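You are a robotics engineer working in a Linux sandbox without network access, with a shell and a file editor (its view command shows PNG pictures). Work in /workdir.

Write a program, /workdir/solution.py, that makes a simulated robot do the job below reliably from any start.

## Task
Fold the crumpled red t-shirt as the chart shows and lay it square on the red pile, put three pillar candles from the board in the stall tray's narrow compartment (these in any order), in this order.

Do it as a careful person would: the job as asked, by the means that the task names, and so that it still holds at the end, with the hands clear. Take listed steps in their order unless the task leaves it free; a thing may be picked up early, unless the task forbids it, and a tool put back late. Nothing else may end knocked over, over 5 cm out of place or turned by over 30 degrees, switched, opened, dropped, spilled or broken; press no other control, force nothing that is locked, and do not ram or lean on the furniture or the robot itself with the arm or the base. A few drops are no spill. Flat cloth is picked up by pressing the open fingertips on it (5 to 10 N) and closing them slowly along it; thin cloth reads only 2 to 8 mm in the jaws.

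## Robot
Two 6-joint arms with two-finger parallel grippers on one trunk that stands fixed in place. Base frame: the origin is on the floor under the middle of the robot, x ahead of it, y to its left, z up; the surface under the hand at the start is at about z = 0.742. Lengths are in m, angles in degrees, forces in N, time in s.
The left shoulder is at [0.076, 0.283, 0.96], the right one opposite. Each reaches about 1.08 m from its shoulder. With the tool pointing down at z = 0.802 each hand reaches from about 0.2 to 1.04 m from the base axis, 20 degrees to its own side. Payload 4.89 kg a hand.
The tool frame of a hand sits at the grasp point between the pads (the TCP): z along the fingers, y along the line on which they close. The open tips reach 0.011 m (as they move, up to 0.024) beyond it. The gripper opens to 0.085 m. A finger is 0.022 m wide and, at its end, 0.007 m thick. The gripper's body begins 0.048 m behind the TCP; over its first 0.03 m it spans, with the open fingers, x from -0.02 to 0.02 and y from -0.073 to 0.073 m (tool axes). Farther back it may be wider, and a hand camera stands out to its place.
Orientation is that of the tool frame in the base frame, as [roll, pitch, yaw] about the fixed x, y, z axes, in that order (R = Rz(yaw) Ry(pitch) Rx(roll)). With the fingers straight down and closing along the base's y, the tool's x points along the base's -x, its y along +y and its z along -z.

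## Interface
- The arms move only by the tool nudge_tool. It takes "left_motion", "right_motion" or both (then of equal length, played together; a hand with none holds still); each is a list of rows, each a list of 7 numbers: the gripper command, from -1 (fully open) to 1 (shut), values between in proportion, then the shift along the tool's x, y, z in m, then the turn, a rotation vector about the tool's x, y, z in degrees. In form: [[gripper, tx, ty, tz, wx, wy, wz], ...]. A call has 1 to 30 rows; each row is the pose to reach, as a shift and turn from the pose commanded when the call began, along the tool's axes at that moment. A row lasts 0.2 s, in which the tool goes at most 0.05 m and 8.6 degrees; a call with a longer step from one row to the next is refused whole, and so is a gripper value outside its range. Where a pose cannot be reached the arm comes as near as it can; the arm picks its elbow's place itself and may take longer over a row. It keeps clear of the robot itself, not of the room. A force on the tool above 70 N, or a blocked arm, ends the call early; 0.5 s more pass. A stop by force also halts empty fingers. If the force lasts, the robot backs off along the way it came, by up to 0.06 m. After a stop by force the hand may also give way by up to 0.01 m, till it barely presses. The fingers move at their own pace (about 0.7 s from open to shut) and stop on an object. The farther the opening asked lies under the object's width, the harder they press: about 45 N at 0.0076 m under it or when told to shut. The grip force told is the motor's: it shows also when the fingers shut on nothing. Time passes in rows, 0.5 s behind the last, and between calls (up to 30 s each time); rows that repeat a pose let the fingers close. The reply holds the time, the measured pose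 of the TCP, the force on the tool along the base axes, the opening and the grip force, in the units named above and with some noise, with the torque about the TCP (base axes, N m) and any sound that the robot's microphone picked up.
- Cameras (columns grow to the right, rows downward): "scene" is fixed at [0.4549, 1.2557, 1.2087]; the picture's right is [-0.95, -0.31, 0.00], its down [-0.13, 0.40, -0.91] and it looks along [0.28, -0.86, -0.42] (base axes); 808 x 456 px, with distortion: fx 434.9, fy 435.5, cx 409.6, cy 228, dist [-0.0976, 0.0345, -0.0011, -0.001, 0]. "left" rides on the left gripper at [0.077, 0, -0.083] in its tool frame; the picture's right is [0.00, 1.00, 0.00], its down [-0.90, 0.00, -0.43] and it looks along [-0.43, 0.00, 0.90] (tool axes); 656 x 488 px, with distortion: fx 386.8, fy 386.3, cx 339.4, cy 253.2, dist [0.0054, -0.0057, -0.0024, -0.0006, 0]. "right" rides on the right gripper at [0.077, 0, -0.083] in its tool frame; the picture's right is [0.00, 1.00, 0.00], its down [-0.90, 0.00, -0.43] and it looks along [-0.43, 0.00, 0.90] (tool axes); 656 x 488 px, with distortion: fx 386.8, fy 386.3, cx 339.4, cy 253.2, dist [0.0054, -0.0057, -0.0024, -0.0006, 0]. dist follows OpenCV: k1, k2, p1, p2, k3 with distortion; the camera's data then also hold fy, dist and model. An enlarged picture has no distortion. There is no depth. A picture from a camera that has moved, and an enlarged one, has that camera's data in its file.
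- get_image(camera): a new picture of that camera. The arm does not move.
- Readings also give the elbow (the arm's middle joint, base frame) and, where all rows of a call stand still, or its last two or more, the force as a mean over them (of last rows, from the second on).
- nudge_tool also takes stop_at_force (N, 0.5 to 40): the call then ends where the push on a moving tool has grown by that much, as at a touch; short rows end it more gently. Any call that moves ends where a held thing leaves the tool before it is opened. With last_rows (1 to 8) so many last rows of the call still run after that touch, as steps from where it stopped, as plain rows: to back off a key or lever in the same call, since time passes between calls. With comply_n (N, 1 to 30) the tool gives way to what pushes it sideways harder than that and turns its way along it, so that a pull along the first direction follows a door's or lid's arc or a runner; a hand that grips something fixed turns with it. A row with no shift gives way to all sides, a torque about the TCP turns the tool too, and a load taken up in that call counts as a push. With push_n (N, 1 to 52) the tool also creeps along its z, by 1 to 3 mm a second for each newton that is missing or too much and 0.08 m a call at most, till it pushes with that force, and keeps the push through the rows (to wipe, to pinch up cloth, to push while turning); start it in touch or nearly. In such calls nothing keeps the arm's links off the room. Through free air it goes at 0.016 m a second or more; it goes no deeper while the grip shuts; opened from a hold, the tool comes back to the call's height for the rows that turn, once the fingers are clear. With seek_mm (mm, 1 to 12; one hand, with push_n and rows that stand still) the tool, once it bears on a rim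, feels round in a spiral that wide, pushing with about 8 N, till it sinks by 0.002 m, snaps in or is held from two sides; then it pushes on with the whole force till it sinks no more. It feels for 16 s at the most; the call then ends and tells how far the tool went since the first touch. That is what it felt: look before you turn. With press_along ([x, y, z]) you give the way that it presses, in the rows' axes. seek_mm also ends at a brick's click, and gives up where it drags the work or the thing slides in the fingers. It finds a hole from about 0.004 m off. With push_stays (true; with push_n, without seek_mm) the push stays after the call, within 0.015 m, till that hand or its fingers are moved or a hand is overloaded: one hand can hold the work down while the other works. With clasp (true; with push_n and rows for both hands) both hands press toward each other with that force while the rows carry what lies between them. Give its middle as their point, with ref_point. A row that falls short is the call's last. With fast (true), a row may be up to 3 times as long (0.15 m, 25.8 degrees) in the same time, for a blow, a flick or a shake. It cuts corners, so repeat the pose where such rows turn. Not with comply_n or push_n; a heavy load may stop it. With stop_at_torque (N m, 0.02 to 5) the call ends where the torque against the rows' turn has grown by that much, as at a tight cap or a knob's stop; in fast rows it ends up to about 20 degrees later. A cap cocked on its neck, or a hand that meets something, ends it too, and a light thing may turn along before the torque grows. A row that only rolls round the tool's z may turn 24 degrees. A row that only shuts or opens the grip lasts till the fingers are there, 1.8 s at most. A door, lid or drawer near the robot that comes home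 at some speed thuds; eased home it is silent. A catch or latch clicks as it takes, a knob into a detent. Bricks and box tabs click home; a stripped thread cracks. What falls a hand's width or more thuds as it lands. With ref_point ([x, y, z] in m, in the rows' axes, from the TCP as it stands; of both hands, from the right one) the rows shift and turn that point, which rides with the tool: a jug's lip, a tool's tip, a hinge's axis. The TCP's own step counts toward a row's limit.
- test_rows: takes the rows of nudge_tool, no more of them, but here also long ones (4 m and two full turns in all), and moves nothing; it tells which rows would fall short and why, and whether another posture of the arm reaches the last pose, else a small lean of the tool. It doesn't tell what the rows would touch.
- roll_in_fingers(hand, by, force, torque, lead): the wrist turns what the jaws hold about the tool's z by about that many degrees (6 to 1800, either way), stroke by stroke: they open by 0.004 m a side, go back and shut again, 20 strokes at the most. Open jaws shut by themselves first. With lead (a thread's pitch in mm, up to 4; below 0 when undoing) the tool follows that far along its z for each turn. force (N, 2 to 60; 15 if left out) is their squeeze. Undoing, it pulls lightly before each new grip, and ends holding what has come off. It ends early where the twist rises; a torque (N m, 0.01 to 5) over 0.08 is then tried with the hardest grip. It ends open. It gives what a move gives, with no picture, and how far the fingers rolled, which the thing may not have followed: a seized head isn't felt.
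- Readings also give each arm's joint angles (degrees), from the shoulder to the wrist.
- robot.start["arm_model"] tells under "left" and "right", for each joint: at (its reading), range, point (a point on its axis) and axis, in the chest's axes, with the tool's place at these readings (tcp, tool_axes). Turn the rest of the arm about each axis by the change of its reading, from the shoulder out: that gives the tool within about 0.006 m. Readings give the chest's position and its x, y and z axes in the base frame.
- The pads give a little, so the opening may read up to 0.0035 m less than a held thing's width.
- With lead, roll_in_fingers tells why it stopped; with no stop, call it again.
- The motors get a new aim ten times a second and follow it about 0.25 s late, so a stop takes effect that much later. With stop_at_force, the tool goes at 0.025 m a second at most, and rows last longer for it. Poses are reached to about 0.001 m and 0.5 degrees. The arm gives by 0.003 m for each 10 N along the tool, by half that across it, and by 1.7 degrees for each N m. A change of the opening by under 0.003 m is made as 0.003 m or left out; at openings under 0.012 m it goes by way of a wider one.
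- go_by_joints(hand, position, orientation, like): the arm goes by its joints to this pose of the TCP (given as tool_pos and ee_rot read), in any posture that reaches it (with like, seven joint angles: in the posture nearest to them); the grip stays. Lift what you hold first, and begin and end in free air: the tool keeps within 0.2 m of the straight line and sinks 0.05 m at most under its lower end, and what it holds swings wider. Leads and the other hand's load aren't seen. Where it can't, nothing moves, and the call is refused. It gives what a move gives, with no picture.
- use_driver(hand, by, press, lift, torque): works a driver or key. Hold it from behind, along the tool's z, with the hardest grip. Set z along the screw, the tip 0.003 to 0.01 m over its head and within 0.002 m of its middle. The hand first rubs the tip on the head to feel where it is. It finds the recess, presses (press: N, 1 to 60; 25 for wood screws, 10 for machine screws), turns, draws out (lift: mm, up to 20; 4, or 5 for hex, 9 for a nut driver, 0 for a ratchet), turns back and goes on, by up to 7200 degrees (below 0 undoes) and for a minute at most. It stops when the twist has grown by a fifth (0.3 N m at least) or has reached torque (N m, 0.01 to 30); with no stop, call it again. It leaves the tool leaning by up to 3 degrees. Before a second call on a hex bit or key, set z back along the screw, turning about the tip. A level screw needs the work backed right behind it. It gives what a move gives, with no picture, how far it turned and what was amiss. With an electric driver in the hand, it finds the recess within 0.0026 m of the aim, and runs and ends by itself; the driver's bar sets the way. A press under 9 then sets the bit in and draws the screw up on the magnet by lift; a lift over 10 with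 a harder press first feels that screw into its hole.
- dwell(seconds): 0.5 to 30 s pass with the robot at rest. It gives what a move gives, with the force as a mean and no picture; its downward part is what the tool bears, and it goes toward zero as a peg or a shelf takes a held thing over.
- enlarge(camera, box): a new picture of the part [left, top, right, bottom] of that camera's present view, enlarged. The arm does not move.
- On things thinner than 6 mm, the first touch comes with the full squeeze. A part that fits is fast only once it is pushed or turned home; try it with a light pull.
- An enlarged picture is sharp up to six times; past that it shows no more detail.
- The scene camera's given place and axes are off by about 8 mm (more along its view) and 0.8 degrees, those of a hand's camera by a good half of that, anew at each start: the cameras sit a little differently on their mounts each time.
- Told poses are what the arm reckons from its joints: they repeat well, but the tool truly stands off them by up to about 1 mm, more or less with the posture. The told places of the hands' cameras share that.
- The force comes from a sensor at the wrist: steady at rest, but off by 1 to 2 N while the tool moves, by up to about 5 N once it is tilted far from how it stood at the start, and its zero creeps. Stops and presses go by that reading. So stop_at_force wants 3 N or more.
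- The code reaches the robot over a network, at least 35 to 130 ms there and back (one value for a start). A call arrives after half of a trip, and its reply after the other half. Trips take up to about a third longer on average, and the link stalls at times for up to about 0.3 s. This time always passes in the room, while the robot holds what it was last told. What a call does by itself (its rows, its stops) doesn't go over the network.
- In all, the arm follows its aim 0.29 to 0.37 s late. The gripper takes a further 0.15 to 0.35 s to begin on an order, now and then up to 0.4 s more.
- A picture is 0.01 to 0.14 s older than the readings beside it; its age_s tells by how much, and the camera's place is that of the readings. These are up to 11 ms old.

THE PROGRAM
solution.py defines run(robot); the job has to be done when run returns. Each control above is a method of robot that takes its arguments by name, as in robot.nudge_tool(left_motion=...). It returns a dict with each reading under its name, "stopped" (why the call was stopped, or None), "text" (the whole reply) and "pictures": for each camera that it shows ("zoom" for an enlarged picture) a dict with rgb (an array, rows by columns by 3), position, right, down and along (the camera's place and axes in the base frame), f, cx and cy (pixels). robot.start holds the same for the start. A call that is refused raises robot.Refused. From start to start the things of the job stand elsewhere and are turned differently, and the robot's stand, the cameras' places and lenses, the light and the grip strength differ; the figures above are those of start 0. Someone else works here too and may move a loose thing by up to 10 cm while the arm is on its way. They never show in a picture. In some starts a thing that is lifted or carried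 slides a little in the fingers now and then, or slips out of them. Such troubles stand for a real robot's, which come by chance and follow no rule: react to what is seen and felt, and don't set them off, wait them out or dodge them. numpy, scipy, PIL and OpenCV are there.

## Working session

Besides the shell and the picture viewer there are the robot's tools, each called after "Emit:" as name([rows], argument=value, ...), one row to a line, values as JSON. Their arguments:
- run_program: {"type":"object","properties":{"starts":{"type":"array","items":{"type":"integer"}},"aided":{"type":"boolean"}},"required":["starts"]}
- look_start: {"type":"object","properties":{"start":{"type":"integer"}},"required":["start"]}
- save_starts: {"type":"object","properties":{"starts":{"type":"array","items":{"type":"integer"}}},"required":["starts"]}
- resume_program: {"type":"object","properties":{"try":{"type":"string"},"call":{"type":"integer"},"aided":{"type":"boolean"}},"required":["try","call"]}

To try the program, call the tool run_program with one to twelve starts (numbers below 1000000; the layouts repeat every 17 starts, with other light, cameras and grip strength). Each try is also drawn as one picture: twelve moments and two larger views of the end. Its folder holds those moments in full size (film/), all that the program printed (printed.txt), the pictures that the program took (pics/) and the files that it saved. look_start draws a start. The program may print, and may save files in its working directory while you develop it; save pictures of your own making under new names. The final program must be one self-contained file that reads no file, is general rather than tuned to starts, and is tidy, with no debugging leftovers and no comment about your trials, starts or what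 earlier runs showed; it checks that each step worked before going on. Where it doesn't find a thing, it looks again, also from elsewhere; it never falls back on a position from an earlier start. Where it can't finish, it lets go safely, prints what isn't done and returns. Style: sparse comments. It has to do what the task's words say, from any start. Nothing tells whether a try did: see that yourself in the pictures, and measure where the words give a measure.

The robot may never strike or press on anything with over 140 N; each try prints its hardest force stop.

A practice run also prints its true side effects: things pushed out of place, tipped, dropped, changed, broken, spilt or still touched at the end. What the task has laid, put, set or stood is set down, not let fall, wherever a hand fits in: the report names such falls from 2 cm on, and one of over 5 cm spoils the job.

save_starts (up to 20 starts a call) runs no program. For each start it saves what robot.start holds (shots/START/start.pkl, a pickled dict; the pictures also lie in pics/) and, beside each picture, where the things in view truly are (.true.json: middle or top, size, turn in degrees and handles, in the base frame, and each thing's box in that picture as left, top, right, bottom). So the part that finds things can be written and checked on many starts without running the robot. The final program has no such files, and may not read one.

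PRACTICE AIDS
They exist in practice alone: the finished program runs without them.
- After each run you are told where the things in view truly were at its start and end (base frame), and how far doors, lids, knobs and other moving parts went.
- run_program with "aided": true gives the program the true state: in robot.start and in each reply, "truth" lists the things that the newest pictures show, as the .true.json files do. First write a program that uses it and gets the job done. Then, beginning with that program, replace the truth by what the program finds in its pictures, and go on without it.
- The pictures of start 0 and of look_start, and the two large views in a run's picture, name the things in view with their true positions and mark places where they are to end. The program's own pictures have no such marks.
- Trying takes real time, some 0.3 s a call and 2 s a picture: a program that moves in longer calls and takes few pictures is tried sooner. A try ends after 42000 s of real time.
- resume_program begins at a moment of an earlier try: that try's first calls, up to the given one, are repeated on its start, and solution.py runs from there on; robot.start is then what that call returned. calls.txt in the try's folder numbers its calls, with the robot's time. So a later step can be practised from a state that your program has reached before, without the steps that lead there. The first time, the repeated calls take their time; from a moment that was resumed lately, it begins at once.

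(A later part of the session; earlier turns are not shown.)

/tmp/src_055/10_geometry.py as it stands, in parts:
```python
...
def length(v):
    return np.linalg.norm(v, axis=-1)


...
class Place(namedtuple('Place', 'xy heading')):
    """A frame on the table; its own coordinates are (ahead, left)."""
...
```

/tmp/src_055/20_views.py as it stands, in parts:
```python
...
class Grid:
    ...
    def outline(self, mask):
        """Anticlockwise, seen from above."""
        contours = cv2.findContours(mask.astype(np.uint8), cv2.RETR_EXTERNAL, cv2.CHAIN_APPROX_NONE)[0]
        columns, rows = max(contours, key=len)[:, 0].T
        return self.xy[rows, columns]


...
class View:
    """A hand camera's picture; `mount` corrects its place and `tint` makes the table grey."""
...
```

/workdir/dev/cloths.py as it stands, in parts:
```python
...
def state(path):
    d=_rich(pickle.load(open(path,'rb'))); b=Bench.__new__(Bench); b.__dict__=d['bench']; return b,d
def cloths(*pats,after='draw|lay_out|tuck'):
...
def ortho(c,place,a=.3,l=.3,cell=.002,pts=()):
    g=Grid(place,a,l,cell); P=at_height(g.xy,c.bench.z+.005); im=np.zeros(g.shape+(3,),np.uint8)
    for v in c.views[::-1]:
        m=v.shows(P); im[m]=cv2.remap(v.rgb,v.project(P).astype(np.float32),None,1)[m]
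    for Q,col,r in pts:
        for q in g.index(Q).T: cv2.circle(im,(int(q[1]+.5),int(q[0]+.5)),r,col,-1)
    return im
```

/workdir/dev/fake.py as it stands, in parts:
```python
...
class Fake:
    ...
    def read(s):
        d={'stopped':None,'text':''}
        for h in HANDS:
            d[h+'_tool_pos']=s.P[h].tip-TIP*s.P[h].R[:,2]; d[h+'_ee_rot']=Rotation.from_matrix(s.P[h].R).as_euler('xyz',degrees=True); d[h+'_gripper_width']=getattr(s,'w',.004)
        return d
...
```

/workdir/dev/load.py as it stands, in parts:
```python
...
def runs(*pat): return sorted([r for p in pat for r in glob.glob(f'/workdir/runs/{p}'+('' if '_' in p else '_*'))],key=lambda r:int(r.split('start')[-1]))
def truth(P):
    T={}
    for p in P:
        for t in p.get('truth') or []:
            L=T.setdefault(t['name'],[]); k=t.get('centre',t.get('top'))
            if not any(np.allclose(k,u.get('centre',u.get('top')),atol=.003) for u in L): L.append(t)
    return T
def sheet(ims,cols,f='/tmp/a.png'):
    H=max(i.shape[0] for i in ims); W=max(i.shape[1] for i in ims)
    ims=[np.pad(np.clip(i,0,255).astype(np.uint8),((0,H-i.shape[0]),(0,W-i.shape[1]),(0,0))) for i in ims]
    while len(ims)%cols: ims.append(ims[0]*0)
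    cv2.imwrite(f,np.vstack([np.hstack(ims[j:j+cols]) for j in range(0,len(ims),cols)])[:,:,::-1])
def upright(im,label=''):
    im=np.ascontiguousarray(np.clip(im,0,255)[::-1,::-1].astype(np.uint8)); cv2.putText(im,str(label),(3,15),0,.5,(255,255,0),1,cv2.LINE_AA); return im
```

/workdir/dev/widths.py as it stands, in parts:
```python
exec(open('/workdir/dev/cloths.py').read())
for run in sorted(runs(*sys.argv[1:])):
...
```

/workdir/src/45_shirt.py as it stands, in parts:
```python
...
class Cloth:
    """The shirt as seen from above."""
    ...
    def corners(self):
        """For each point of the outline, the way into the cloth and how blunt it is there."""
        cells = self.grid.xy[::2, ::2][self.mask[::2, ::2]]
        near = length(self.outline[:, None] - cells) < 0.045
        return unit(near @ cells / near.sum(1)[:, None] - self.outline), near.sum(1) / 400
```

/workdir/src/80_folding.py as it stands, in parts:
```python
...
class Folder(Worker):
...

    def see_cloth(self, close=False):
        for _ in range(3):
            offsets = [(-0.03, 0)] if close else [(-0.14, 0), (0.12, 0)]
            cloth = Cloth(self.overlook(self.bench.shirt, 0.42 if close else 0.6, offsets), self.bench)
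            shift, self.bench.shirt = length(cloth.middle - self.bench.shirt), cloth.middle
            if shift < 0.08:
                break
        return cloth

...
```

```bash
cd /workdir && cat src/85_stacking.py src/90_candles.py; cat dev/debug.py; cat /tmp/batch.py
```

```text
# ---------------------------------------------------------------- onto the pile

# Ahead of the packet's middle, height and lean of the hands that lay it down and leave it.
LAYING = [(0.143, 0.3, 0), (0.143, 0.22, 0), (0.06, 0.195, 0), (-0.01, 0.13, 15), (-0.08, 0.054, 30),
          (-0.105, 0.018, 35), (-0.13, 0.038, 35), (-0.136, 0.13, 25)]
# Ahead, to either side and height of the hands that pat its sides in and then its top flat.
PATS = [(0.068, 0.14, 0.07), (0.068, 0.14, 0.007), (0.068, 0.096, 0.008), (0.068, 0.135, 0.009), (0.068, 0.135, 0.06)]
PATS += [(ahead, 0.068, height) for ahead in (0.07, 0, -0.08) for height in (0.06, 0.011, 0.06)]


class Stacker(Folder):
    def slide_tray(self, goal, beside=None):
        def station(hand, place, height):
            return Station({hand: at_height(place.point(NEAR_RIM), self.bench.z + height)},
                           place.heading + 90, pinch=True)

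        for _ in range(3):
            self.see_stall(beside)
            tray, pile = self.bench.stall
            if length(tray.xy - goal.xy) < 0.012 and abs(wrap(tray.heading - goal.heading)) < 4:
                return
            above, down, slide, up = self.route(*([
                station(hand, *spot) for spot in ((tray, 0.07), (tray, 0.011), (goal, 0.011), (goal, 0.1))]
                for hand in HANDS), twists=[0], rigid=True)
            self.travel(self.alone(above[-1]), 0.04)
            self.grasp(down, 0, RIM_WIDTH)
            self.follow(slide, speed=0.1)
            self.bench.update(stall=Stall(goal, pile._replace(place=carried_along(pile.place, tray, goal))))
            self.release(0.035, up)
        raise Setback('the tray did not follow')

    def return_tray(self):
        if self.home:
            self.slide_tray(self.home)
            self.home = None

    def carry(self, start, goal, surface):
        """Lift the shirt at its waist, so that the hem hangs behind the collar, and lay it down collar first."""
        over = goal.shifted(LAYING[0][0])
        stations = [self.pair(start, 0, WAIST_GRIP, 0.07), self.pair(start, 0, WAIST_GRIP, 0.004, pinch=True)]
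        stations += [self.pair(Place(xy, heading), 0, WAIST_GRIP, 0.35) for xy, heading
                     in zip(np.linspace(start.xy, over.xy, 3, False), np.linspace(start.heading, over.heading, 3, False))]
        stations += [self.pair(goal, ahead, WAIST_GRIP, surface + height, lean) for ahead, height, lean in LAYING]
        above, down, lift, *lay, clear, up = self.route(stations, twists=(0, -15, 15))
        self.pinch(above, down, 0.046)
        self.follow(lift, speed=0.15)
        self.check_hold()
        self.follow(*lay[:3], speed=0.15)
        self.bench.shirt = goal.xy
        self.follow(*lay[3:], speed=0.05)
        self.release(0.02, clear, up)

    def see_packet(self, expected, print_offset, views, on_pile):
        """The folded shirt's place, told by its print."""
        cloth = Cloth(views, self.bench, on_pile)
        printed = cloth.print_place(expected.shifted(PACKET))
        if not printed:
            raise Setback('the print is not on top')
        packet = printed.shifted(*print_offset)
        out = outside(Box(packet, PACKET, FOLDED), cloth.outline)
        if on_pile:
            out = np.minimum(out, outside(self.bench.stall.pile, cloth.outline) - 0.01)
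        if out.max() > 0.02:
            raise Setback('the folded shirt is not neat')
        return packet

    def stack(self, strip, printed):
        middle = strip.shifted(WAIST / 2)
        print_offset = *printed.local(middle.xy), middle.heading - printed.heading
        box, waist = strip_box(strip), strip.shifted(WAIST)
        self.see_stall(box)
        plan = plan_handover(self.bench, box, 0)
        if plan.rest:
            self.carry(waist, plan.rest, 0)
            packet = self.see_packet(plan.rest, print_offset, self.overlook(plan.rest.xy, 0.5, [(0, 0)]), False)
            box, waist = Box(packet, PACKET + 0.005, FOLDED + 0.005), packet.shifted(0.02 - PACKET)
            plan = plan_handover(self.bench, box, 0.02 - PACKET, HANDOVERS[:2])
        if plan.tray:
            self.home = self.home or self.bench.stall.tray
            self.attempt(lambda: self.slide_tray(plan.tray, box), 3)
        self.carry(waist, self.bench.stall.pile.place, PILE_TOP)
        self.attempt(lambda: self.square_up(print_offset), 2)

    def square_up(self, print_offset):
        self.pat(self.bench.stall.pile.place)
        for tolerance in (0.014, 0.016, 0.018):
            views = [self.see_stall()]
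            pile = self.bench.stall.pile.place
            packet = self.see_packet(pile, print_offset, views, True)
            if length(packet.xy - pile.xy) + FOLDED * abs(np.radians(packet.heading - pile.heading)) < tolerance:
                return
            self.drag(packet, pile)
        raise Setback('the shirt is not square on the pile')

    def pat(self, packet):
        above, *pats = self.route([self.pair(packet, ahead, half, PILE_TOP + z) for ahead, half, z in PATS], twists=[0])
        self.travel(above[-1], 0.05)
        self.follow(*pats, speed=0.06)

    def drag(self, start, goal):
        """Shift the folded shirt with the open fingertips resting on it."""
        top = self.bench.z + PILE_TOP
        above, down, drag, up = self.route(*([
            Station({hand: at_height(place.xy, top + z)}, place.heading + turn, pinch=True)
            for place, z in ((start, 0.035), (start, 0), (goal, 0), (goal, 0.08))]
            for hand in HANDS for turn in (0, 45, 90, 135)), twists=[0], rigid=True)
        hand, = above[-1]
        self.travel(self.alone(above[-1]), 0.078)
        self.arms.move([hand], Step([moved(down[-1], -0.02 * UP)], speed=0.02), stop_at_force=3)
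        self.arms.move([hand], Step(rows=4), push_n=2.5)
        sunk = (self.arms.pose(hand).tip[2] - top) * UP
        self.arms.move([hand], Step([moved(drag[-1], sunk)], speed=0.02, rows=3), push_n=2.5)
        self.follow(up)

    def take_off_pile(self):
        pile = self.bench.stall.pile.place
        above, down = self.route(*([
            Station({hand: at_height(pile.point(0.04), self.bench.z + PILE_TOP + z)}, pile.heading + 90, pinch=True)
            for z in (0.09, 0.01)] for hand in HANDS), twists=range(-60, 91, 30))
        self.pinch(above, down, 0.03, feel=True)
        self.lay_aside(*self.holding)
        self.let_go()

    def place_shirt(self):
        on_pile = self.bench.off_tray(self.bench.shirt) < 0
        self.return_tray()
        if on_pile:
            self.take_off_pile()
        self.stack(*self.fold_sides())

    def let_go(self):
        """Set down what is held, open the hands and raise them."""
        arms, bench = self.arms, self.bench
        for hand in sorted(self.holding, key=arms.grips):
            with contextlib.suppress(Setback, self.robot.Refused):
                height = arms.pose(hand).tip[2] - bench.z
                if arms.grips(hand) and arms.opening[hand]:
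                    arms.move([hand], Step([moved(arms.poses([hand]), -height * UP)]), stop_at_force=5)
                elif arms.grips(hand) and len(self.holding) == 1 and height > 0.1:
                    self.lay_aside(hand)
            self.holding.remove(hand)
            with contextlib.suppress(Setback, self.robot.Refused):
                rise = max(bench.z + 0.16 - arms.pose(hand).tip[2], 0) * UP
                arms.move([hand], Step(opening=min(arms.width(hand) + 0.025, FULL_OPEN)),
                          Step([moved(arms.poses([hand]), rise)]))

    def attempt(self, step, tries):
        for left in reversed(range(tries)):
            try:
                return step()
            except (Setback, self.robot.Refused):
                self.let_go()
                if not left:
                    raise


# ---------------------------------------------------------------- candles

SLOTS = np.array([-0.074, 0, 0.074])
CANDLE_GRIP = 0.055  # over its foot


class Job(Stacker):
    def stocked(self, xy):
        return outside(Box(self.bench.stall.tray.shifted(COMPARTMENT), 0.015, 0.1), xy) < 0

    def grip_yaws(self, xy):
        """Penalties and yaws with which the fingers keep off the other candles."""
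        yaws = np.arange(0, 180, 22.5)
        fingers = Place(xy, yaws[:, None]).point(0, np.array([-0.055, -0.035, 0.035, 0.055]))
        gaps = nearest(fingers, self.bench.candles) - CANDLE_RADIUS
        return [(penalty, yaw) for penalty, yaw in zip(excess(0.05 - gaps, 0.01), yaws) if penalty < 8]

    def candle_route(self, xy, goal):
        def stations(hand, pick, put):
            swept = pick + outward(hand, goal) - outward(hand, xy)
            put = swept + wrap(put - swept, 180)
            return [Station({hand: at_height(spot, self.bench.z + CANDLE_GRIP - TIP + z)}, yaw, pinch=True)
                    for spot, z, yaw in ((xy, 0.13, pick), (xy, BOARD_TOP, pick), (xy, over, pick), (goal, over, put),
                                         (goal, 0.035, put), (goal, 0, put), (goal, 0.09, put))]

        lane = Place(xy, bearing(goal - xy)).point(*patch(0, length(goal - xy), 0.03, 0.01))
        over = self.bench.highest(lane) + 0.02
        legs = self.route(*((a + b, stations(hand, pick, put))
                            for hand in HANDS if distance_from(hand, [xy, goal]).max() < 1.03
                            for a, pick in self.grip_yaws(xy) for b, put in self.grip_yaws(goal)),
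                          twists=[0], rigid=True)
        # The candle is held at the TCP, not at the fingertips.
        return [[{hand: Pose(tip + TIP * (R[:, 2] + UP), R) for hand, (tip, R) in poses.items()} for poses in leg]
                for leg in legs]

    def move_candle(self, xy, goal):
        bench, others = self.bench, [other for other in self.bench.candles if other is not xy]
        bench.update(candles=others)
        try:
            legs = self.candle_route(xy, goal)
        except Setback:
            goal = plan_relay(bench)
            legs = self.candle_route(xy, goal)
        finally:
            bench.update(candles=others + [xy])
        above, down, lift, over, lower, put, up = legs
        hand, = above[-1]
        self.travel(self.alone(above[-1]), FULL_OPEN)
        shift = min((seen - xy for seen in self.see_candles(xy, self.look(hand), 0.06)), key=length, default=None)
        if shift is None or length(shift) > 0.015:
            raise Setback('the candle is not where it was')
        down, lift = ([moved(poses, at_height(shift, 0)) for poses in leg] for leg in (above + down, lift))
        self.grasp(down, 2 * CANDLE_RADIUS - 0.005, 2 * CANDLE_RADIUS)
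        bench.update(candles=others + [goal])
        self.follow(lift, over)
        self.set_down(hand, lower, put)
        self.release(0.062, up)

    def set_down(self, hand, lower, put):
        """A high touch means a rim, unless it is as high to both sides: then the candle has slid."""
        for across in (0, -0.008, 0.008, 0):
            shift = at_height(across * toward(self.bench.stall.tray.heading), 0)
            self.follow([moved(lower[-1], shift)], speed=0.12)
            if not self.arms.move([hand], Step([moved(put[-1], shift - 0.015 * UP)], speed=0.015), stop_at_force=4):
                raise Setback('the candle did not touch down')
            if self.arms.pose(hand).tip[2] < put[-1][hand].tip[2] + TRAY_RIM / 2:
                return

    def loose_candle(self):
        """Look where candles were last, then all about the board and from there to the tray."""
        bench = self.bench
        compartment = bench.stall.tray.point(COMPARTMENT)
        known = sorted((xy for xy in bench.candles if not self.stocked(xy)), key=lambda xy: length(xy - compartment))
        for spot in [*known, *np.linspace(bench.board, compartment, 4), *bench.board + 0.15 * toward([0, 120, 240])]:
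            loose = [xy for xy in self.see_candles(spot) if not self.stocked(xy)]
            if loose:
                return min(loose, key=lambda xy: length(xy - compartment))
        raise Setback('no more candles were found')

    def stock_candles(self):
        bench = self.bench
        for _ in range(3 * len(SLOTS)):
            self.see_stall()
            self.see_candles(bench.stall.tray.point(COMPARTMENT))
            if sum(map(self.stocked, bench.candles)) >= len(SLOTS):
                return
            xy = self.loose_candle()
            free = [slot for slot in bench.stall.tray.point(COMPARTMENT, SLOTS)
                    if nearest(slot, [other for other in bench.candles if other is not xy]) > 0.055]
            if not free:
                raise Setback('the compartment has no free place')
            self.move_candle(xy, max(free, key=lambda slot: length(slot - bench.board)))
        raise Setback('the candles did not stay in the compartment')


def run(robot):
    job = Job(robot)
    steps = [('finding the things', job.survey, 2), ('folding the shirt onto the pile', job.place_shirt, 8),
             ('putting the tray back', job.return_tray, 3), ('putting the candles in the tray', job.stock_candles, 8)]
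    for i, (_, step, tries) in enumerate(steps):
        try:
            job.attempt(step, tries)
        except (Setback, robot.Refused) as trouble:
            print(f"Not done: {', '.join(name for name, *_ in steps[i:])} ({trouble}).")
            return
    print('The shirt lies folded on the pile and three candles stand in the narrow compartment.')


import sys, os, pickle, time
np.set_printoptions(precision=3, suppress=True, linewidth=200)
class Spy:
    """logs calls and saves pictures"""
    def __init__(s, robot):
        sys.stdout = open('log.txt', 'w', buffering=1)
        s.r, s.Refused, s.start, s.n, s.t0, s.truth = robot, robot.Refused, robot.start, 0, time.time(), {}
        if 'left_tool_pos' not in s.start: s.start = robot.dwell(seconds=.5)
        s.last = s.start; s.calls = 0
        s.k = int(os.getcwd().split('start')[-1])
        global SPY; SPY = s
    def where(s):
        f = sys._getframe(2); out = []
        while f and f.f_code.co_name != 'run':
            if f.f_code.co_name[0] != '<': out.append(f.f_code.co_name)
            f = f.f_back
        return [o for o in out[::-1] if o not in ('move', 'picture', 'look', 'attempt', 'traced')]
    def save(s, tag, **d):
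        s.n += 1; pickle.dump(dict(d, tag=tag), open(f'p{s.n:03d}.pkl', 'wb')); return s.n
    def __getattr__(s, name):
        def call(**kw):
            s.calls += 1; r = getattr(s.r, name)(**kw); w = s.where()
            if name in ('get_image', 'enlarge'):
                p = next(iter(r['pictures'].values()))
                n = s.save('/'.join(w[-2:]), **p, truth=r.get('truth'), cam=kw['camera'], reading={k: v for k, v in s.last.items() if k[:4] in ('left', 'righ')})
                t = [t for t in r.get('truth') or [] if t['name'] == 'red t-shirt']
                for x in r.get('truth') or []: s.truth[x['name']] = x
                print('pic', n, kw['camera'], '/'.join(w), t and {k: t[0].get(k) for k in ('own_corners', 'neck', 'top_z')})
            elif name == 'test_rows':
                if 'short' in r['text']: print('TEST', '/'.join(w), r['text'][:400])
            else:
                s.last = r
                print(f"  [{'/'.join(w[-3:])}] t={r['time']} real={time.time()-s.t0:.0f}", *[f"{h[0]}: p={r[h+'_tool_pos']} F={r.get(h+'_mean force', r[h+'_ft_force'])} w={r[h+'_gripper_width']}" for h in HANDS if h + '_motion' in kw],
                      *[l[:150] for l in r['text'].split('\n') if not l.startswith(('time', 'left_', 'right_', 'chest', 'left joints', 'right joints'))])
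            return r
        return call
def film(tag, box=None):
    r = SPY.r.enlarge(camera='scene', box=list(box)) if box else SPY.r.get_image(camera='scene')
    print('film', SPY.save(tag, **next(iter(r['pictures'].values())), truth=r.get('truth'), cam='scene'), tag)
def shot(tag, xyz, r=.22):
    global SCENE
    if 'SCENE' not in globals(): SCENE = View(SPY.r.get_image(camera='scene')['pictures']['scene'])
    u, v = SCENE.project(np.array(xyz)); d = min(220, 435 * r / length(xyz - SCENE.eye)); u, v = np.clip(u, d, 807 - d), np.clip(v, d, 455 - d)
    film(tag, [int(u - d), int(v - d), int(u + d), int(v + d)])
_route = best_route
def best_route(*a, **k):
    legs = _route(*a, **k)
    print('  route', *[f"{h[0]}: yaw {bearing(legs[0][-1][h].R[:,1])-90:.0f} leans {[int(np.degrees(np.arccos(min(1,-l[-1][h].R[2,2])))+.5) for l in legs]}" for h in legs[0][0]])
    return legs
_Cloth = Cloth.__init__
def _cloth(s, views, bench, *a, **k):
    _Cloth(s, views, bench, *a, **k)
    g = Grid(Place(s.middle, 0), .33, .33, .0012); pts = at_height(g.xy, bench.z + .005 + PILE_TOP * any(a)); im = np.zeros(g.shape + (3,), np.uint8)
    for v in views[::-1]:
        m = v.shows(pts); im[m] = cv2.remap(v.rgb, v.project(pts).astype(np.float32), None, 1)[m]
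    c = s.collar(); print('  collar', round(s.misfit, 1), c)
    for P, col, r in [(s.outline[::4], (0, 0, 255), 1)] + ([(c.grips, (0, 255, 0), 3)] if c and c.grips is not None else []):
        for q in g.index(P).T: cv2.circle(im, (int(q[1]), int(q[0])), r, col, -1)
    SPY.save('ortho', rgb=im[::-1, ::-1].copy())
Cloth.__init__ = _cloth
_flat=Cloth.flat
def flat(s,near,tucked=(),untidy=()):
    p=_flat(s,near,tucked,untidy); q=p or near; m=abs(s.misses(q,silhouette(tucked,untidy))); a,l=q.local(s.outline)
    print('flat',p and (p.xy,round(p.heading)),tucked,untidy,'q80 %.3f max %.3f'%(np.quantile(m,.8),m.max()),'off',np.array(near.local(q.xy)),'%.1f'%(q.heading-near.heading),'ext',np.array([a.max(),a.min(),l.max(),l.min()]),[int(s.neat(q,k,k in tucked)) for k in (1,-1)])
    pp=s.print_place(q)
    if pp: print('  print',np.array(q.local(pp.xy)),'%.1f'%(pp.heading-q.heading),len(s.printed))
    return p
Cloth.flat=flat
_collar=Cloth.collar
def collar(s,e=None):
    c=_collar(s,e)
    if e: print('  expected collar',round(s.misfit,1),c and np.array(e.local(c.place.xy)),c and round(c.place.heading-e.heading))
    return c
Cloth.collar=collar
_see_packet=Stacker.see_packet
def see_packet(s,expected,off,views,on_pile):
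    shot('packet',at_height(expected.xy,s.bench.z+.05),.18)
    c=Cloth.__new__(Cloth); _Cloth(c,views,s.bench,on_pile); p=c.print_place(expected.shifted(PACKET))
    if p:
        p=p.shifted(*off); a,l=p.local(c.outline); print('packet',np.array(expected.local(p.xy)),'%.1f'%(p.heading-expected.heading),'ext',np.array([a.max(),a.min(),l.max(),l.min()]))
    t,q=SPY.truth.get('red t-shirt'),SPY.truth.get('folded red t-shirt')
    if t: print('packet true',[(round(1000*a),round(1000*b)) for k in ('corners','own_corners') for a,b in zip(*expected.local(np.array(t[k])))],'high %d'%(1000*(t['top_z']-(s.bench.z+PILE_TOP*on_pile))))
    return _see_packet(s,expected,off,views,on_pile)
Stacker.see_packet=see_packet
def _plain(x):
    if isinstance(x, tuple) and hasattr(x, '_fields'): return ('@', type(x).__name__, [_plain(v) for v in x])
    if isinstance(x, dict): return {k: _plain(v) for k, v in x.items()}
    return x
def _rich(x):
    if isinstance(x, tuple) and len(x) == 3 and isinstance(x[0], str) and x[0] == '@': return globals()[x[1]](*map(_rich, x[2]))
    if isinstance(x, dict): return {k: _rich(v) for k, v in x.items()}
    return x
def keep(job, name="state", **more):
    pickle.dump(_plain(dict(bench=job.bench.__dict__, mounts=job.mounts, tints=job.tints, **more)), open(name + '.pkl', 'wb'))
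def restore(job, path):
    d = _rich(pickle.load(open(path, 'rb'))); job.bench = Bench.__new__(Bench); job.bench.__dict__ = d['bench']; job.mounts, job.tints = d['mounts'], d['tints']; return d
import traceback
_run = run
_let_go = Stacker.let_go
def let_go(s):
    e = sys.exc_info()
    if e[1]: print('NOTE', e[1], [x.name for x in traceback.extract_tb(e[2])][1:], 't=%s' % SPY.last['time'])
    LIMIT[0] -= 1
    if LIMIT[0] < 0: raise RuntimeError('too many setbacks')
    _let_go(s)
Stacker.let_go = let_go
LIMIT = [99]
def _trace(cls, name):
    old = getattr(cls, name)
    def traced(s, *a, **k):
        print('STEP', name, 'call', SPY.calls, 't=%s' % SPY.last['time'], *[x for x in a if isinstance(x, (Place, str, int, float))])
        keep(s, 'state%d' % SPY.calls, home=s.home, args={i: x for i, x in enumerate(a) if not isinstance(x, Cloth)})
        COUNT[name] = COUNT.get(name, 99) - 1
        if COUNT[name] < 0: raise RuntimeError('enough ' + name)
        return old(s, *a, **k)
    setattr(cls, name, traced)
COUNT = {}
for _n in 'unfurl draw lay_out tuck stack carry square_up drag slide_tray stock_candles'.split(): _trace(Job, _n)
def run(robot):
    try: main(Spy(robot))
    except Exception: print('CRASH', traceback.format_exc())
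def top_view(s, tag):
    pile = s.bench.stall.pile.place
    v = s.overlook(pile.xy, .5, [(0, 0)])[0]; g = Grid(pile, .16, .15, .001)
    im = cv2.remap(v.rgb, v.project(at_height(g.xy, s.bench.z + PILE_TOP + .013)).astype(np.float32), None, cv2.INTER_CUBIC)
    q = g.index(pile.point(np.array([-.122, .122]), np.array([-.105, .105]))).astype(int); cv2.rectangle(im, (q[1, 0], q[0, 0]), (q[1, 1], q[0, 1]), (0, 255, 0), 1)
    SPY.save('top ' + tag, rgb=im[::-1, ::-1].copy()); t = SPY.truth.get('red t-shirt')
    if t: print('packet', tag, [(round(1000*a),round(1000*b)) for k in ('corners','own_corners') for a,b in zip(*pile.local(np.array(t[k])))], 'high %d' % (1000 * (t['top_z'] - s.bench.z - PILE_TOP)))
_pat = Stacker.pat
def pat(s, *a, **k):
    top_view(s, 'laid'); _pat(s, *a, **k); top_view(s, 'patted')
Stacker.pat = pat
def main(robot): LIMIT[0]=2; COUNT.update(unfurl=3,tuck=5,stack=1); _run(robot)
```

```bash
cd /workdir && cat dev/cloths.py dev/ed.py dev/sum.sh dev/log.sh; ls runs | tail -60 | tr '\n' ' '; cp -r src src_bak_067
```

```text
exec(open('/workdir/dev/load.py').read())
def _rich(x):
    if isinstance(x, tuple) and len(x) == 3 and isinstance(x[0], str) and x[0] == '@':
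        try: return globals()[x[1]](*map(_rich, x[2]))
        except Exception: return None
    if isinstance(x, dict): return {k: _rich(v) for k, v in x.items()}
    return x
def state(path):
    d=_rich(pickle.load(open(path,'rb'))); b=Bench.__new__(Bench); b.__dict__=d['bench']; return b,d
def cloths(*pats,after='draw|lay_out|tuck'):
    for run in runs(*pats):
        step=None; ps=[]; tucked=[]
        for l in open(run+'/log.txt'):
            m=re.match(r'STEP (\w+) call (\d+)',l)
            if m:
                step=m[1]; f=f'{run}/state{m[2]}.pkl'
                if not os.path.exists(f): step=None; continue
                b,d=state(f)
                if not hasattr(b,'top'): b.top=Box(Place(np.array([.8,0]),0),2,2)
                if step=='tuck': tucked=([] if d['args'].get(3) else tucked)+[d['args'][1]]
                elif step in('lay_out','draw'): tucked=[]
            m=re.match(r'pic (\d+)',l)
            if m: ps.append(int(m[1]))
            if l.startswith('  collar') and step and re.fullmatch(after,step):
                P=[pickle.load(open(f'{run}/p{n:03d}.pkl','rb')) for n in ps[-2:]]
                a=d['args']; near=after_tuck(a[0],a[1],a[2]) if step=='tuck' else a[1]
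                b.shirt=near.point(-.2)
                V=[View(p,d['mounts'][p['cam']],d['tints'][p['cam']]) for p in P]
                c=Cloth(V,b); c.views=V; c.truth=truth(P[-1:]).get('red t-shirt')
                yield f"{run.split('/')[-1].replace('_start',':')}:{ps[-1]+1}",step,c,near,list(tucked)
def ortho(c,place,a=.3,l=.3,cell=.002,pts=()):
    g=Grid(place,a,l,cell); P=at_height(g.xy,c.bench.z+.005); im=np.zeros(g.shape+(3,),np.uint8)
    for v in c.views[::-1]:
        m=v.shows(P); im[m]=cv2.remap(v.rgb,v.project(P).astype(np.float32),None,1)[m]
    for Q,col,r in pts:
        for q in g.index(Q).T: cv2.circle(im,(int(q[1]+.5),int(q[0]+.5)),r,col,-1)
    return im
def sub(p,a,b):
    import glob; p=glob.glob('/workdir/src/'+p+'*')[0] if '/' not in p else p
    s=open(p).read(); assert a in s,(p,a); open(p,'w').write(s.replace(a,b))
def cut(p,a,b,new):
    import glob; p=glob.glob('/workdir/src/'+p+'*')[0] if '/' not in p else p
    s=open(p).read(); i=s.index(a); j=s.index(b,i) if b else len(s); open(p,'w').write(s[:i]+new+s[j:])
#!/bin/bash
cd /workdir; for d in $(ls -d runs/$1* | sort -V); do echo "== $d  $(grep -oE 't=[0-9.]+ real=[0-9]+' $d/log.txt | tail -1)"; grep -E "${2:-collar .* Collar|^flat|  print|Error:|NOTE|STEP|Not done|shirt lies}" $d/log.txt | sed -E 's/np.float64//g; s/array//g; s/([0-9]\.[0-9]{3})[0-9]+/\1/g' | cut -c1-${W:-170}; done
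#!/bin/bash
# log.sh RUN from_t to_t
python3 - "$@" <<'P'
import sys,re,glob
r=glob.glob('/workdir/runs/'+sys.argv[1].replace(':','_start'))[0]; a,b=map(float,sys.argv[2:4]); t=0
for l in open(r+'/log.txt'):
    m=re.search(r't=([\d.]+)',l)
    if m: t=float(m[1])
    if a<=t<=b and not l.startswith('pic') and (len(sys.argv)<5 or re.search(sys.argv[4],l)):
        l=re.sub(r' real=\d+|np.float64|array|,','',l); l=re.sub(r'(?<!w=)(\d\.\d{3})\d+',r'\1',l); print(re.sub(' +',' ',l).strip()[:250])
P
040_start5 040_start8 041_start0 041_start3 041_start5 041_start8 042_start3 043_start5 044_start1 044_start5 045_start1 045_start5 046_start39 046_start48 047_start39 047_start48 048_start102 048_start104 048_start109 048_start110 048_start111 048_start114 048_start116 048_start118 049_start104 049_start105 050_start105 050_start121 051_start3 052_start3 053_start105 054_start105 055_start120 055_start123 055_start126 055_start128 056_start128 057_start128 058_start128 059_start136 059_start137 059_start141 059_start144 060_start137 061_start137 062_start153 062_start154 062_start158 062_start161 063_start154 064_start154 065_start154 066_start173 066_start177 066_start179 066_start182 067_start172 067_start176 067_start184 067_start186 
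```

```bash
cd /workdir && cat dev/load.py; cat > dev/unfurls.py <<'E'
exec(open('/workdir/dev/cloths.py').read())
def unfurls(*pats):
    for run in runs(*pats):
        ps=[]; prev=None; group=[]
        for l in open(run+'/log.txt'):
            m=re.match(r'pic (\d+)',l)
            if m: ps.append(int(m[1]))
            if l.startswith('  collar'): group,ps=ps,[]
            m=re.match(r'STEP (\w+) call (\d+)',l)
            if m:
                if m[1]=='unfurl':
                    b,d=state(f'{run}/state{m[2]}.pkl')
                    if not hasattr(b,'shelves') or b.stall is None: prev=m[1]; continue
                    P=[pickle.load(open(f'{run}/p{n:03d}.pkl','rb')) for n in group[-2:]]
                    P=[p for p in P if 'see_cloth' in p['tag']]
                    V=[View(p,d['mounts'][p['cam']],d['tints'][p['cam']]) for p in P]
                    c=Cloth(V,b); c.views=V; c.truth=truth(P[-1:]).get('red t-shirt')
                    yield f"{run.split('/')[-1].replace('_start',':')}:{group[-1]+1}",prev,c
                prev=m[1]
E
cat > /tmp/u.py <<'E'
exec(open('/workdir/dev/unfurls.py').read())
L=list(unfurls('048','049','050','055','059','062','066','067'))
pickle.dump([(n,p) for n,p,c in L],open('/tmp/l.pkl','wb'))
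for n,p,c in L: print(n,p,bool(c.truth))
E
python3 /tmp/u.py 2>&1 | tail -60; for r in 048 055 059 062 066 067; do W=100 dev/sum.sh $r 'STEP (unfurl|lay_out|tuck|stack)|NOTE' | sed -E 's/ call.*//; s/STEP //' | tr '\n' ' ' | sed 's/== /\n/g'; done
```

```text
import glob,pickle,sys,os,time,re,json
for _f in sorted(glob.glob('/workdir/src/*.py')): exec(compile(open(_f).read(),_f,'exec'))
np.set_printoptions(precision=4, suppress=True, linewidth=200)
def pics(run): return [pickle.load(open(f,'rb')) for f in sorted(glob.glob(run+'/p[0-9]*.pkl'))]
def runs(*pat): return sorted([r for p in pat for r in glob.glob(f'/workdir/runs/{p}'+('' if '_' in p else '_*'))],key=lambda r:int(r.split('start')[-1]))
def truth(P):
    T={}
    for p in P:
        for t in p.get('truth') or []:
            L=T.setdefault(t['name'],[]); k=t.get('centre',t.get('top'))
            if not any(np.allclose(k,u.get('centre',u.get('top')),atol=.003) for u in L): L.append(t)
    return T
def sheet(ims,cols,f='/tmp/a.png'):
    H=max(i.shape[0] for i in ims); W=max(i.shape[1] for i in ims)
    ims=[np.pad(np.clip(i,0,255).astype(np.uint8),((0,H-i.shape[0]),(0,W-i.shape[1]),(0,0))) for i in ims]
    while len(ims)%cols: ims.append(ims[0]*0)
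    cv2.imwrite(f,np.vstack([np.hstack(ims[j:j+cols]) for j in range(0,len(ims),cols)])[:,:,::-1])
def upright(im,label=''):
    im=np.ascontiguousarray(np.clip(im,0,255)[::-1,::-1].astype(np.uint8)); cv2.putText(im,str(label),(3,15),0,.5,(255,255,0),1,cv2.LINE_AA); return im
049:104:11 None False
049:104:30 tuck False
049:104:35 draw False
050:105:11 None False
055:120:11 None False
055:120:21 lay_out False
055:120:29 draw False
055:120:34 draw False
050:121:11 None False
050:121:16 lay_out False
055:123:11 None False
055:123:21 lay_out False
055:123:31 lay_out False
055:126:11 None False
055:126:18 draw False
055:126:32 lay_out False
055:126:42 lay_out False
055:128:11 None False
059:136:11 None True
059:136:18 unfurl True
059:136:25 draw True
059:137:11 None True
059:141:11 None True
059:141:21 lay_out True
059:144:11 None True
059:144:16 draw True
059:144:23 draw True
062:153:11 None True
062:153:18 unfurl True
062:153:23 draw True
062:153:30 unfurl True
062:154:11 None True
062:158:11 None True
062:158:19 lay_out True
062:161:11 None True
062:161:21 lay_out True
062:161:26 draw True
062:161:31 draw True
067:172:11 None True
066:173:11 None True
067:176:11 None True
066:177:11 None True
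066:179:11 None True
066:182:11 None True
066:182:21 lay_out True
067:184:11 None True
067:184:19 draw True
067:184:24 draw True
067:184:29 draw True
067:186:11 None True
067:186:24 lay_out True
067:186:31 draw True
067:186:36 draw True

runs/048_start102  t=112.6 real=110 NOTE end None [([-0.146, -0.071]), ([-0.147,  0.002]), ([-0.151,  0.071])] 
runs/048_start104  t=122.6 real=125 NOTE stopped in row 5 (right hand): the held thing left the tool; the commanded pose is now the meas NOTE end None [([-0.151, -0.066]), ([-0.146, -0.002]), ([-0.14 ,  0.077]), ([-0.082, -0.783])] 
runs/048_start109  t=133.2 real=117 NOTE end None [([-0.147,  0.071]), ([-0.146,  0.001]), ([-0.146, -0.071])] 
runs/048_start110  t=95.2 real=99 NOTE end None [([-0.144, -0.071]), ([-0.145, -0.   ]), ([-0.143,  0.073]), ([-0.06 , -0.763])] 
runs/048_start111  t=122.0 real=126 NOTE end None [([-0.146, -0.071]), ([-0.143,  0.001]), ([-0.147,  0.074])] 
runs/048_start114  t=118.6 real=119 NOTE end None [([-0.145, -0.071]), ([-0.147, -0.001]), ([-0.145,  0.072])] 
runs/048_start116  t=91.8 real=86 NOTE end None [([-0.15 , -0.071]), ([-0.145,  0.004]), ([-0.15 ,  0.058]), ([ 0.159, -0.779]), ([ 0. 
runs/048_start118  t=136.1 real=124 NOTE end None [([-0.146,  0.071]), ([-0.144,  0.   ]), ([-0.147, -0.072])] 
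runs/055_start120  t=293.5 real=2203 unfurl lay_out unfurl unfurl unfurl 
runs/055_start123  t=573.3 real=3523 unfurl lay_out unfurl lay_out unfurl lay_out tuck tuck stack 
runs/055_start126  t=387.9 real=3458 unfurl unfurl lay_out lay_out lay_out unfurl lay_out unfurl 
runs/055_start128  t=251.7 real=1656 unfurl lay_out tuck tuck stack NOTE the folded shirt is not neat ['place_shirt', 'traced', 'stack', 'traced', 'square_up', 'see_pac 
runs/059_start136  t=236.4 real=1617 unfurl NOTE stopped in row 1 (left hand): the held thing left the tool; the commanded pose is now the measu unfurl NOTE a pose was not reached ['place_shirt', 'fold_sides', 'spread', 'traced', 'unfurl', 'traced', 'd unfurl 
runs/059_start137  t=401.9 real=2371 unfurl lay_out tuck tuck stack 
runs/059_start141  t=607.6 real=3469 unfurl lay_out NOTE the cloth is not in the fingers ['place_shirt', 'fold_sides', 'spread', 'traced', 'lay_out', 'c unfurl lay_out tuck tuck stack NOTE no more candles were found ['traced', 'stock_candles', 'loose_candle'] t=578.8 NOTE no more candles were found ['traced', 'stock_candles', 'loose_candle'] t=607.6 
runs/059_start144  t=184.7 real=1410 unfurl unfurl unfurl 
runs/062_start153  t=291.6 real=2371 unfurl NOTE the arms found no way ['place_shirt', 'fold_sides', 'spread', 'traced', 'unfurl', 'take_far_end unfurl unfurl NOTE the cloth would not be pinched ['place_shirt', 'fold_sides', 'spread', 'traced', 'unfurl', 'tak unfurl 
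runs/062_start154  t=469.6 real=2859 unfurl lay_out tuck tuck tuck tuck stack 
runs/062_start158  t=236.3 real=2025 unfurl lay_out unfurl lay_out NOTE the arms found no free way ['place_shirt', 'fold_sides', 'spread', 'traced', 'lay_out', 'pinch' lay_out NOTE the arms found no free way ['place_shirt', 'fold_sides', 'spread', 'traced', 'lay_out', 'pinch' lay_out NOTE the arms found no free way ['place_shirt', 'fold_sides', 'spread', 'traced', 'lay_out', 'pinch' 
runs/062_start161  t=297.7 real=2653 unfurl lay_out unfurl unfurl unfurl 
runs/066_start173  t=406.9 real=2085 unfurl lay_out tuck tuck stack NOTE the candle is not where it was ['traced', 'stock_candles', 'move_candle'] t=375.6 NOTE the candle is not where it was ['traced', 'stock_candles', 'move_candle'] t=390.0 NOTE the candle is not where it was ['traced', 'stock_candles', 'move_candle'] t=406.9 
runs/066_start177  t=420.2 real=2057 unfurl lay_out tuck tuck stack 
runs/066_start179  t=405.4 real=2187 unfurl lay_out tuck tuck stack 
runs/066_start182  t=519.2 real=3031 unfurl lay_out unfurl lay_out NOTE the fingers came down on something else ['place_shirt', 'fold_sides', 'spread', 'traced', 'lay_ lay_out tuck tuck stack NOTE the candle is not where it was ['traced', 'stock_candles', 'move_candle'] t=504.2 NOTE the candle is not where it was ['traced', 'stock_candles', 'move_candle'] t=519.2 
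runs/067_start172  t=464.0 real=2071 unfurl lay_out tuck tuck stack 
runs/067_start176  t=479.9 real=2288 unfurl lay_out tuck tuck tuck stack 
runs/067_start184  t=281.0 real=2035 unfurl NOTE a pose was not reached ['place_shirt', 'fold_sides', 'spread', 'traced', 'unfurl', 'traced', 'd unfurl unfurl unfurl 
runs/067_start186  t=351.6 real=2460 unfurl lay_out lay_out unfurl NOTE a pose was not reached ['place_shirt', 'fold_sides', 'spread', 'traced', 'unfurl', 'traced', 'd unfurl unfurl 
```

```bash
cd /workdir && cat > /tmp/u.py <<'E'
exec(open('/workdir/dev/unfurls.py').read())
L=[x for x in unfurls('049','050','055','059','062','066','067') if x[1]]
ims=[]
for n,p,c in L:
    inward,blunt=c.corners()
    cells = c.grid.xy[::3, ::3][c.mask[::3, ::3]]
    far=(length(c.outline[:,None]-cells)<.12).sum(1)*.006**2/(np.pi*.12**2)
    pts=[(c.outline[[blunt.argmin()]],(0,255,255),7),(c.outline[[(blunt+far).argmin()]],(0,0,255),5)]
    if c.truth: pts.append((np.array(c.truth[0]['own_corners'])[:,:2],(0,255,0),3))
    ims.append(upright(ortho(c,Place(c.middle,0),.33,.33,.003,pts),n+' '+p))
sheet(ims,7)
E
python3 /tmp/u.py
```

```text
(no output)
```

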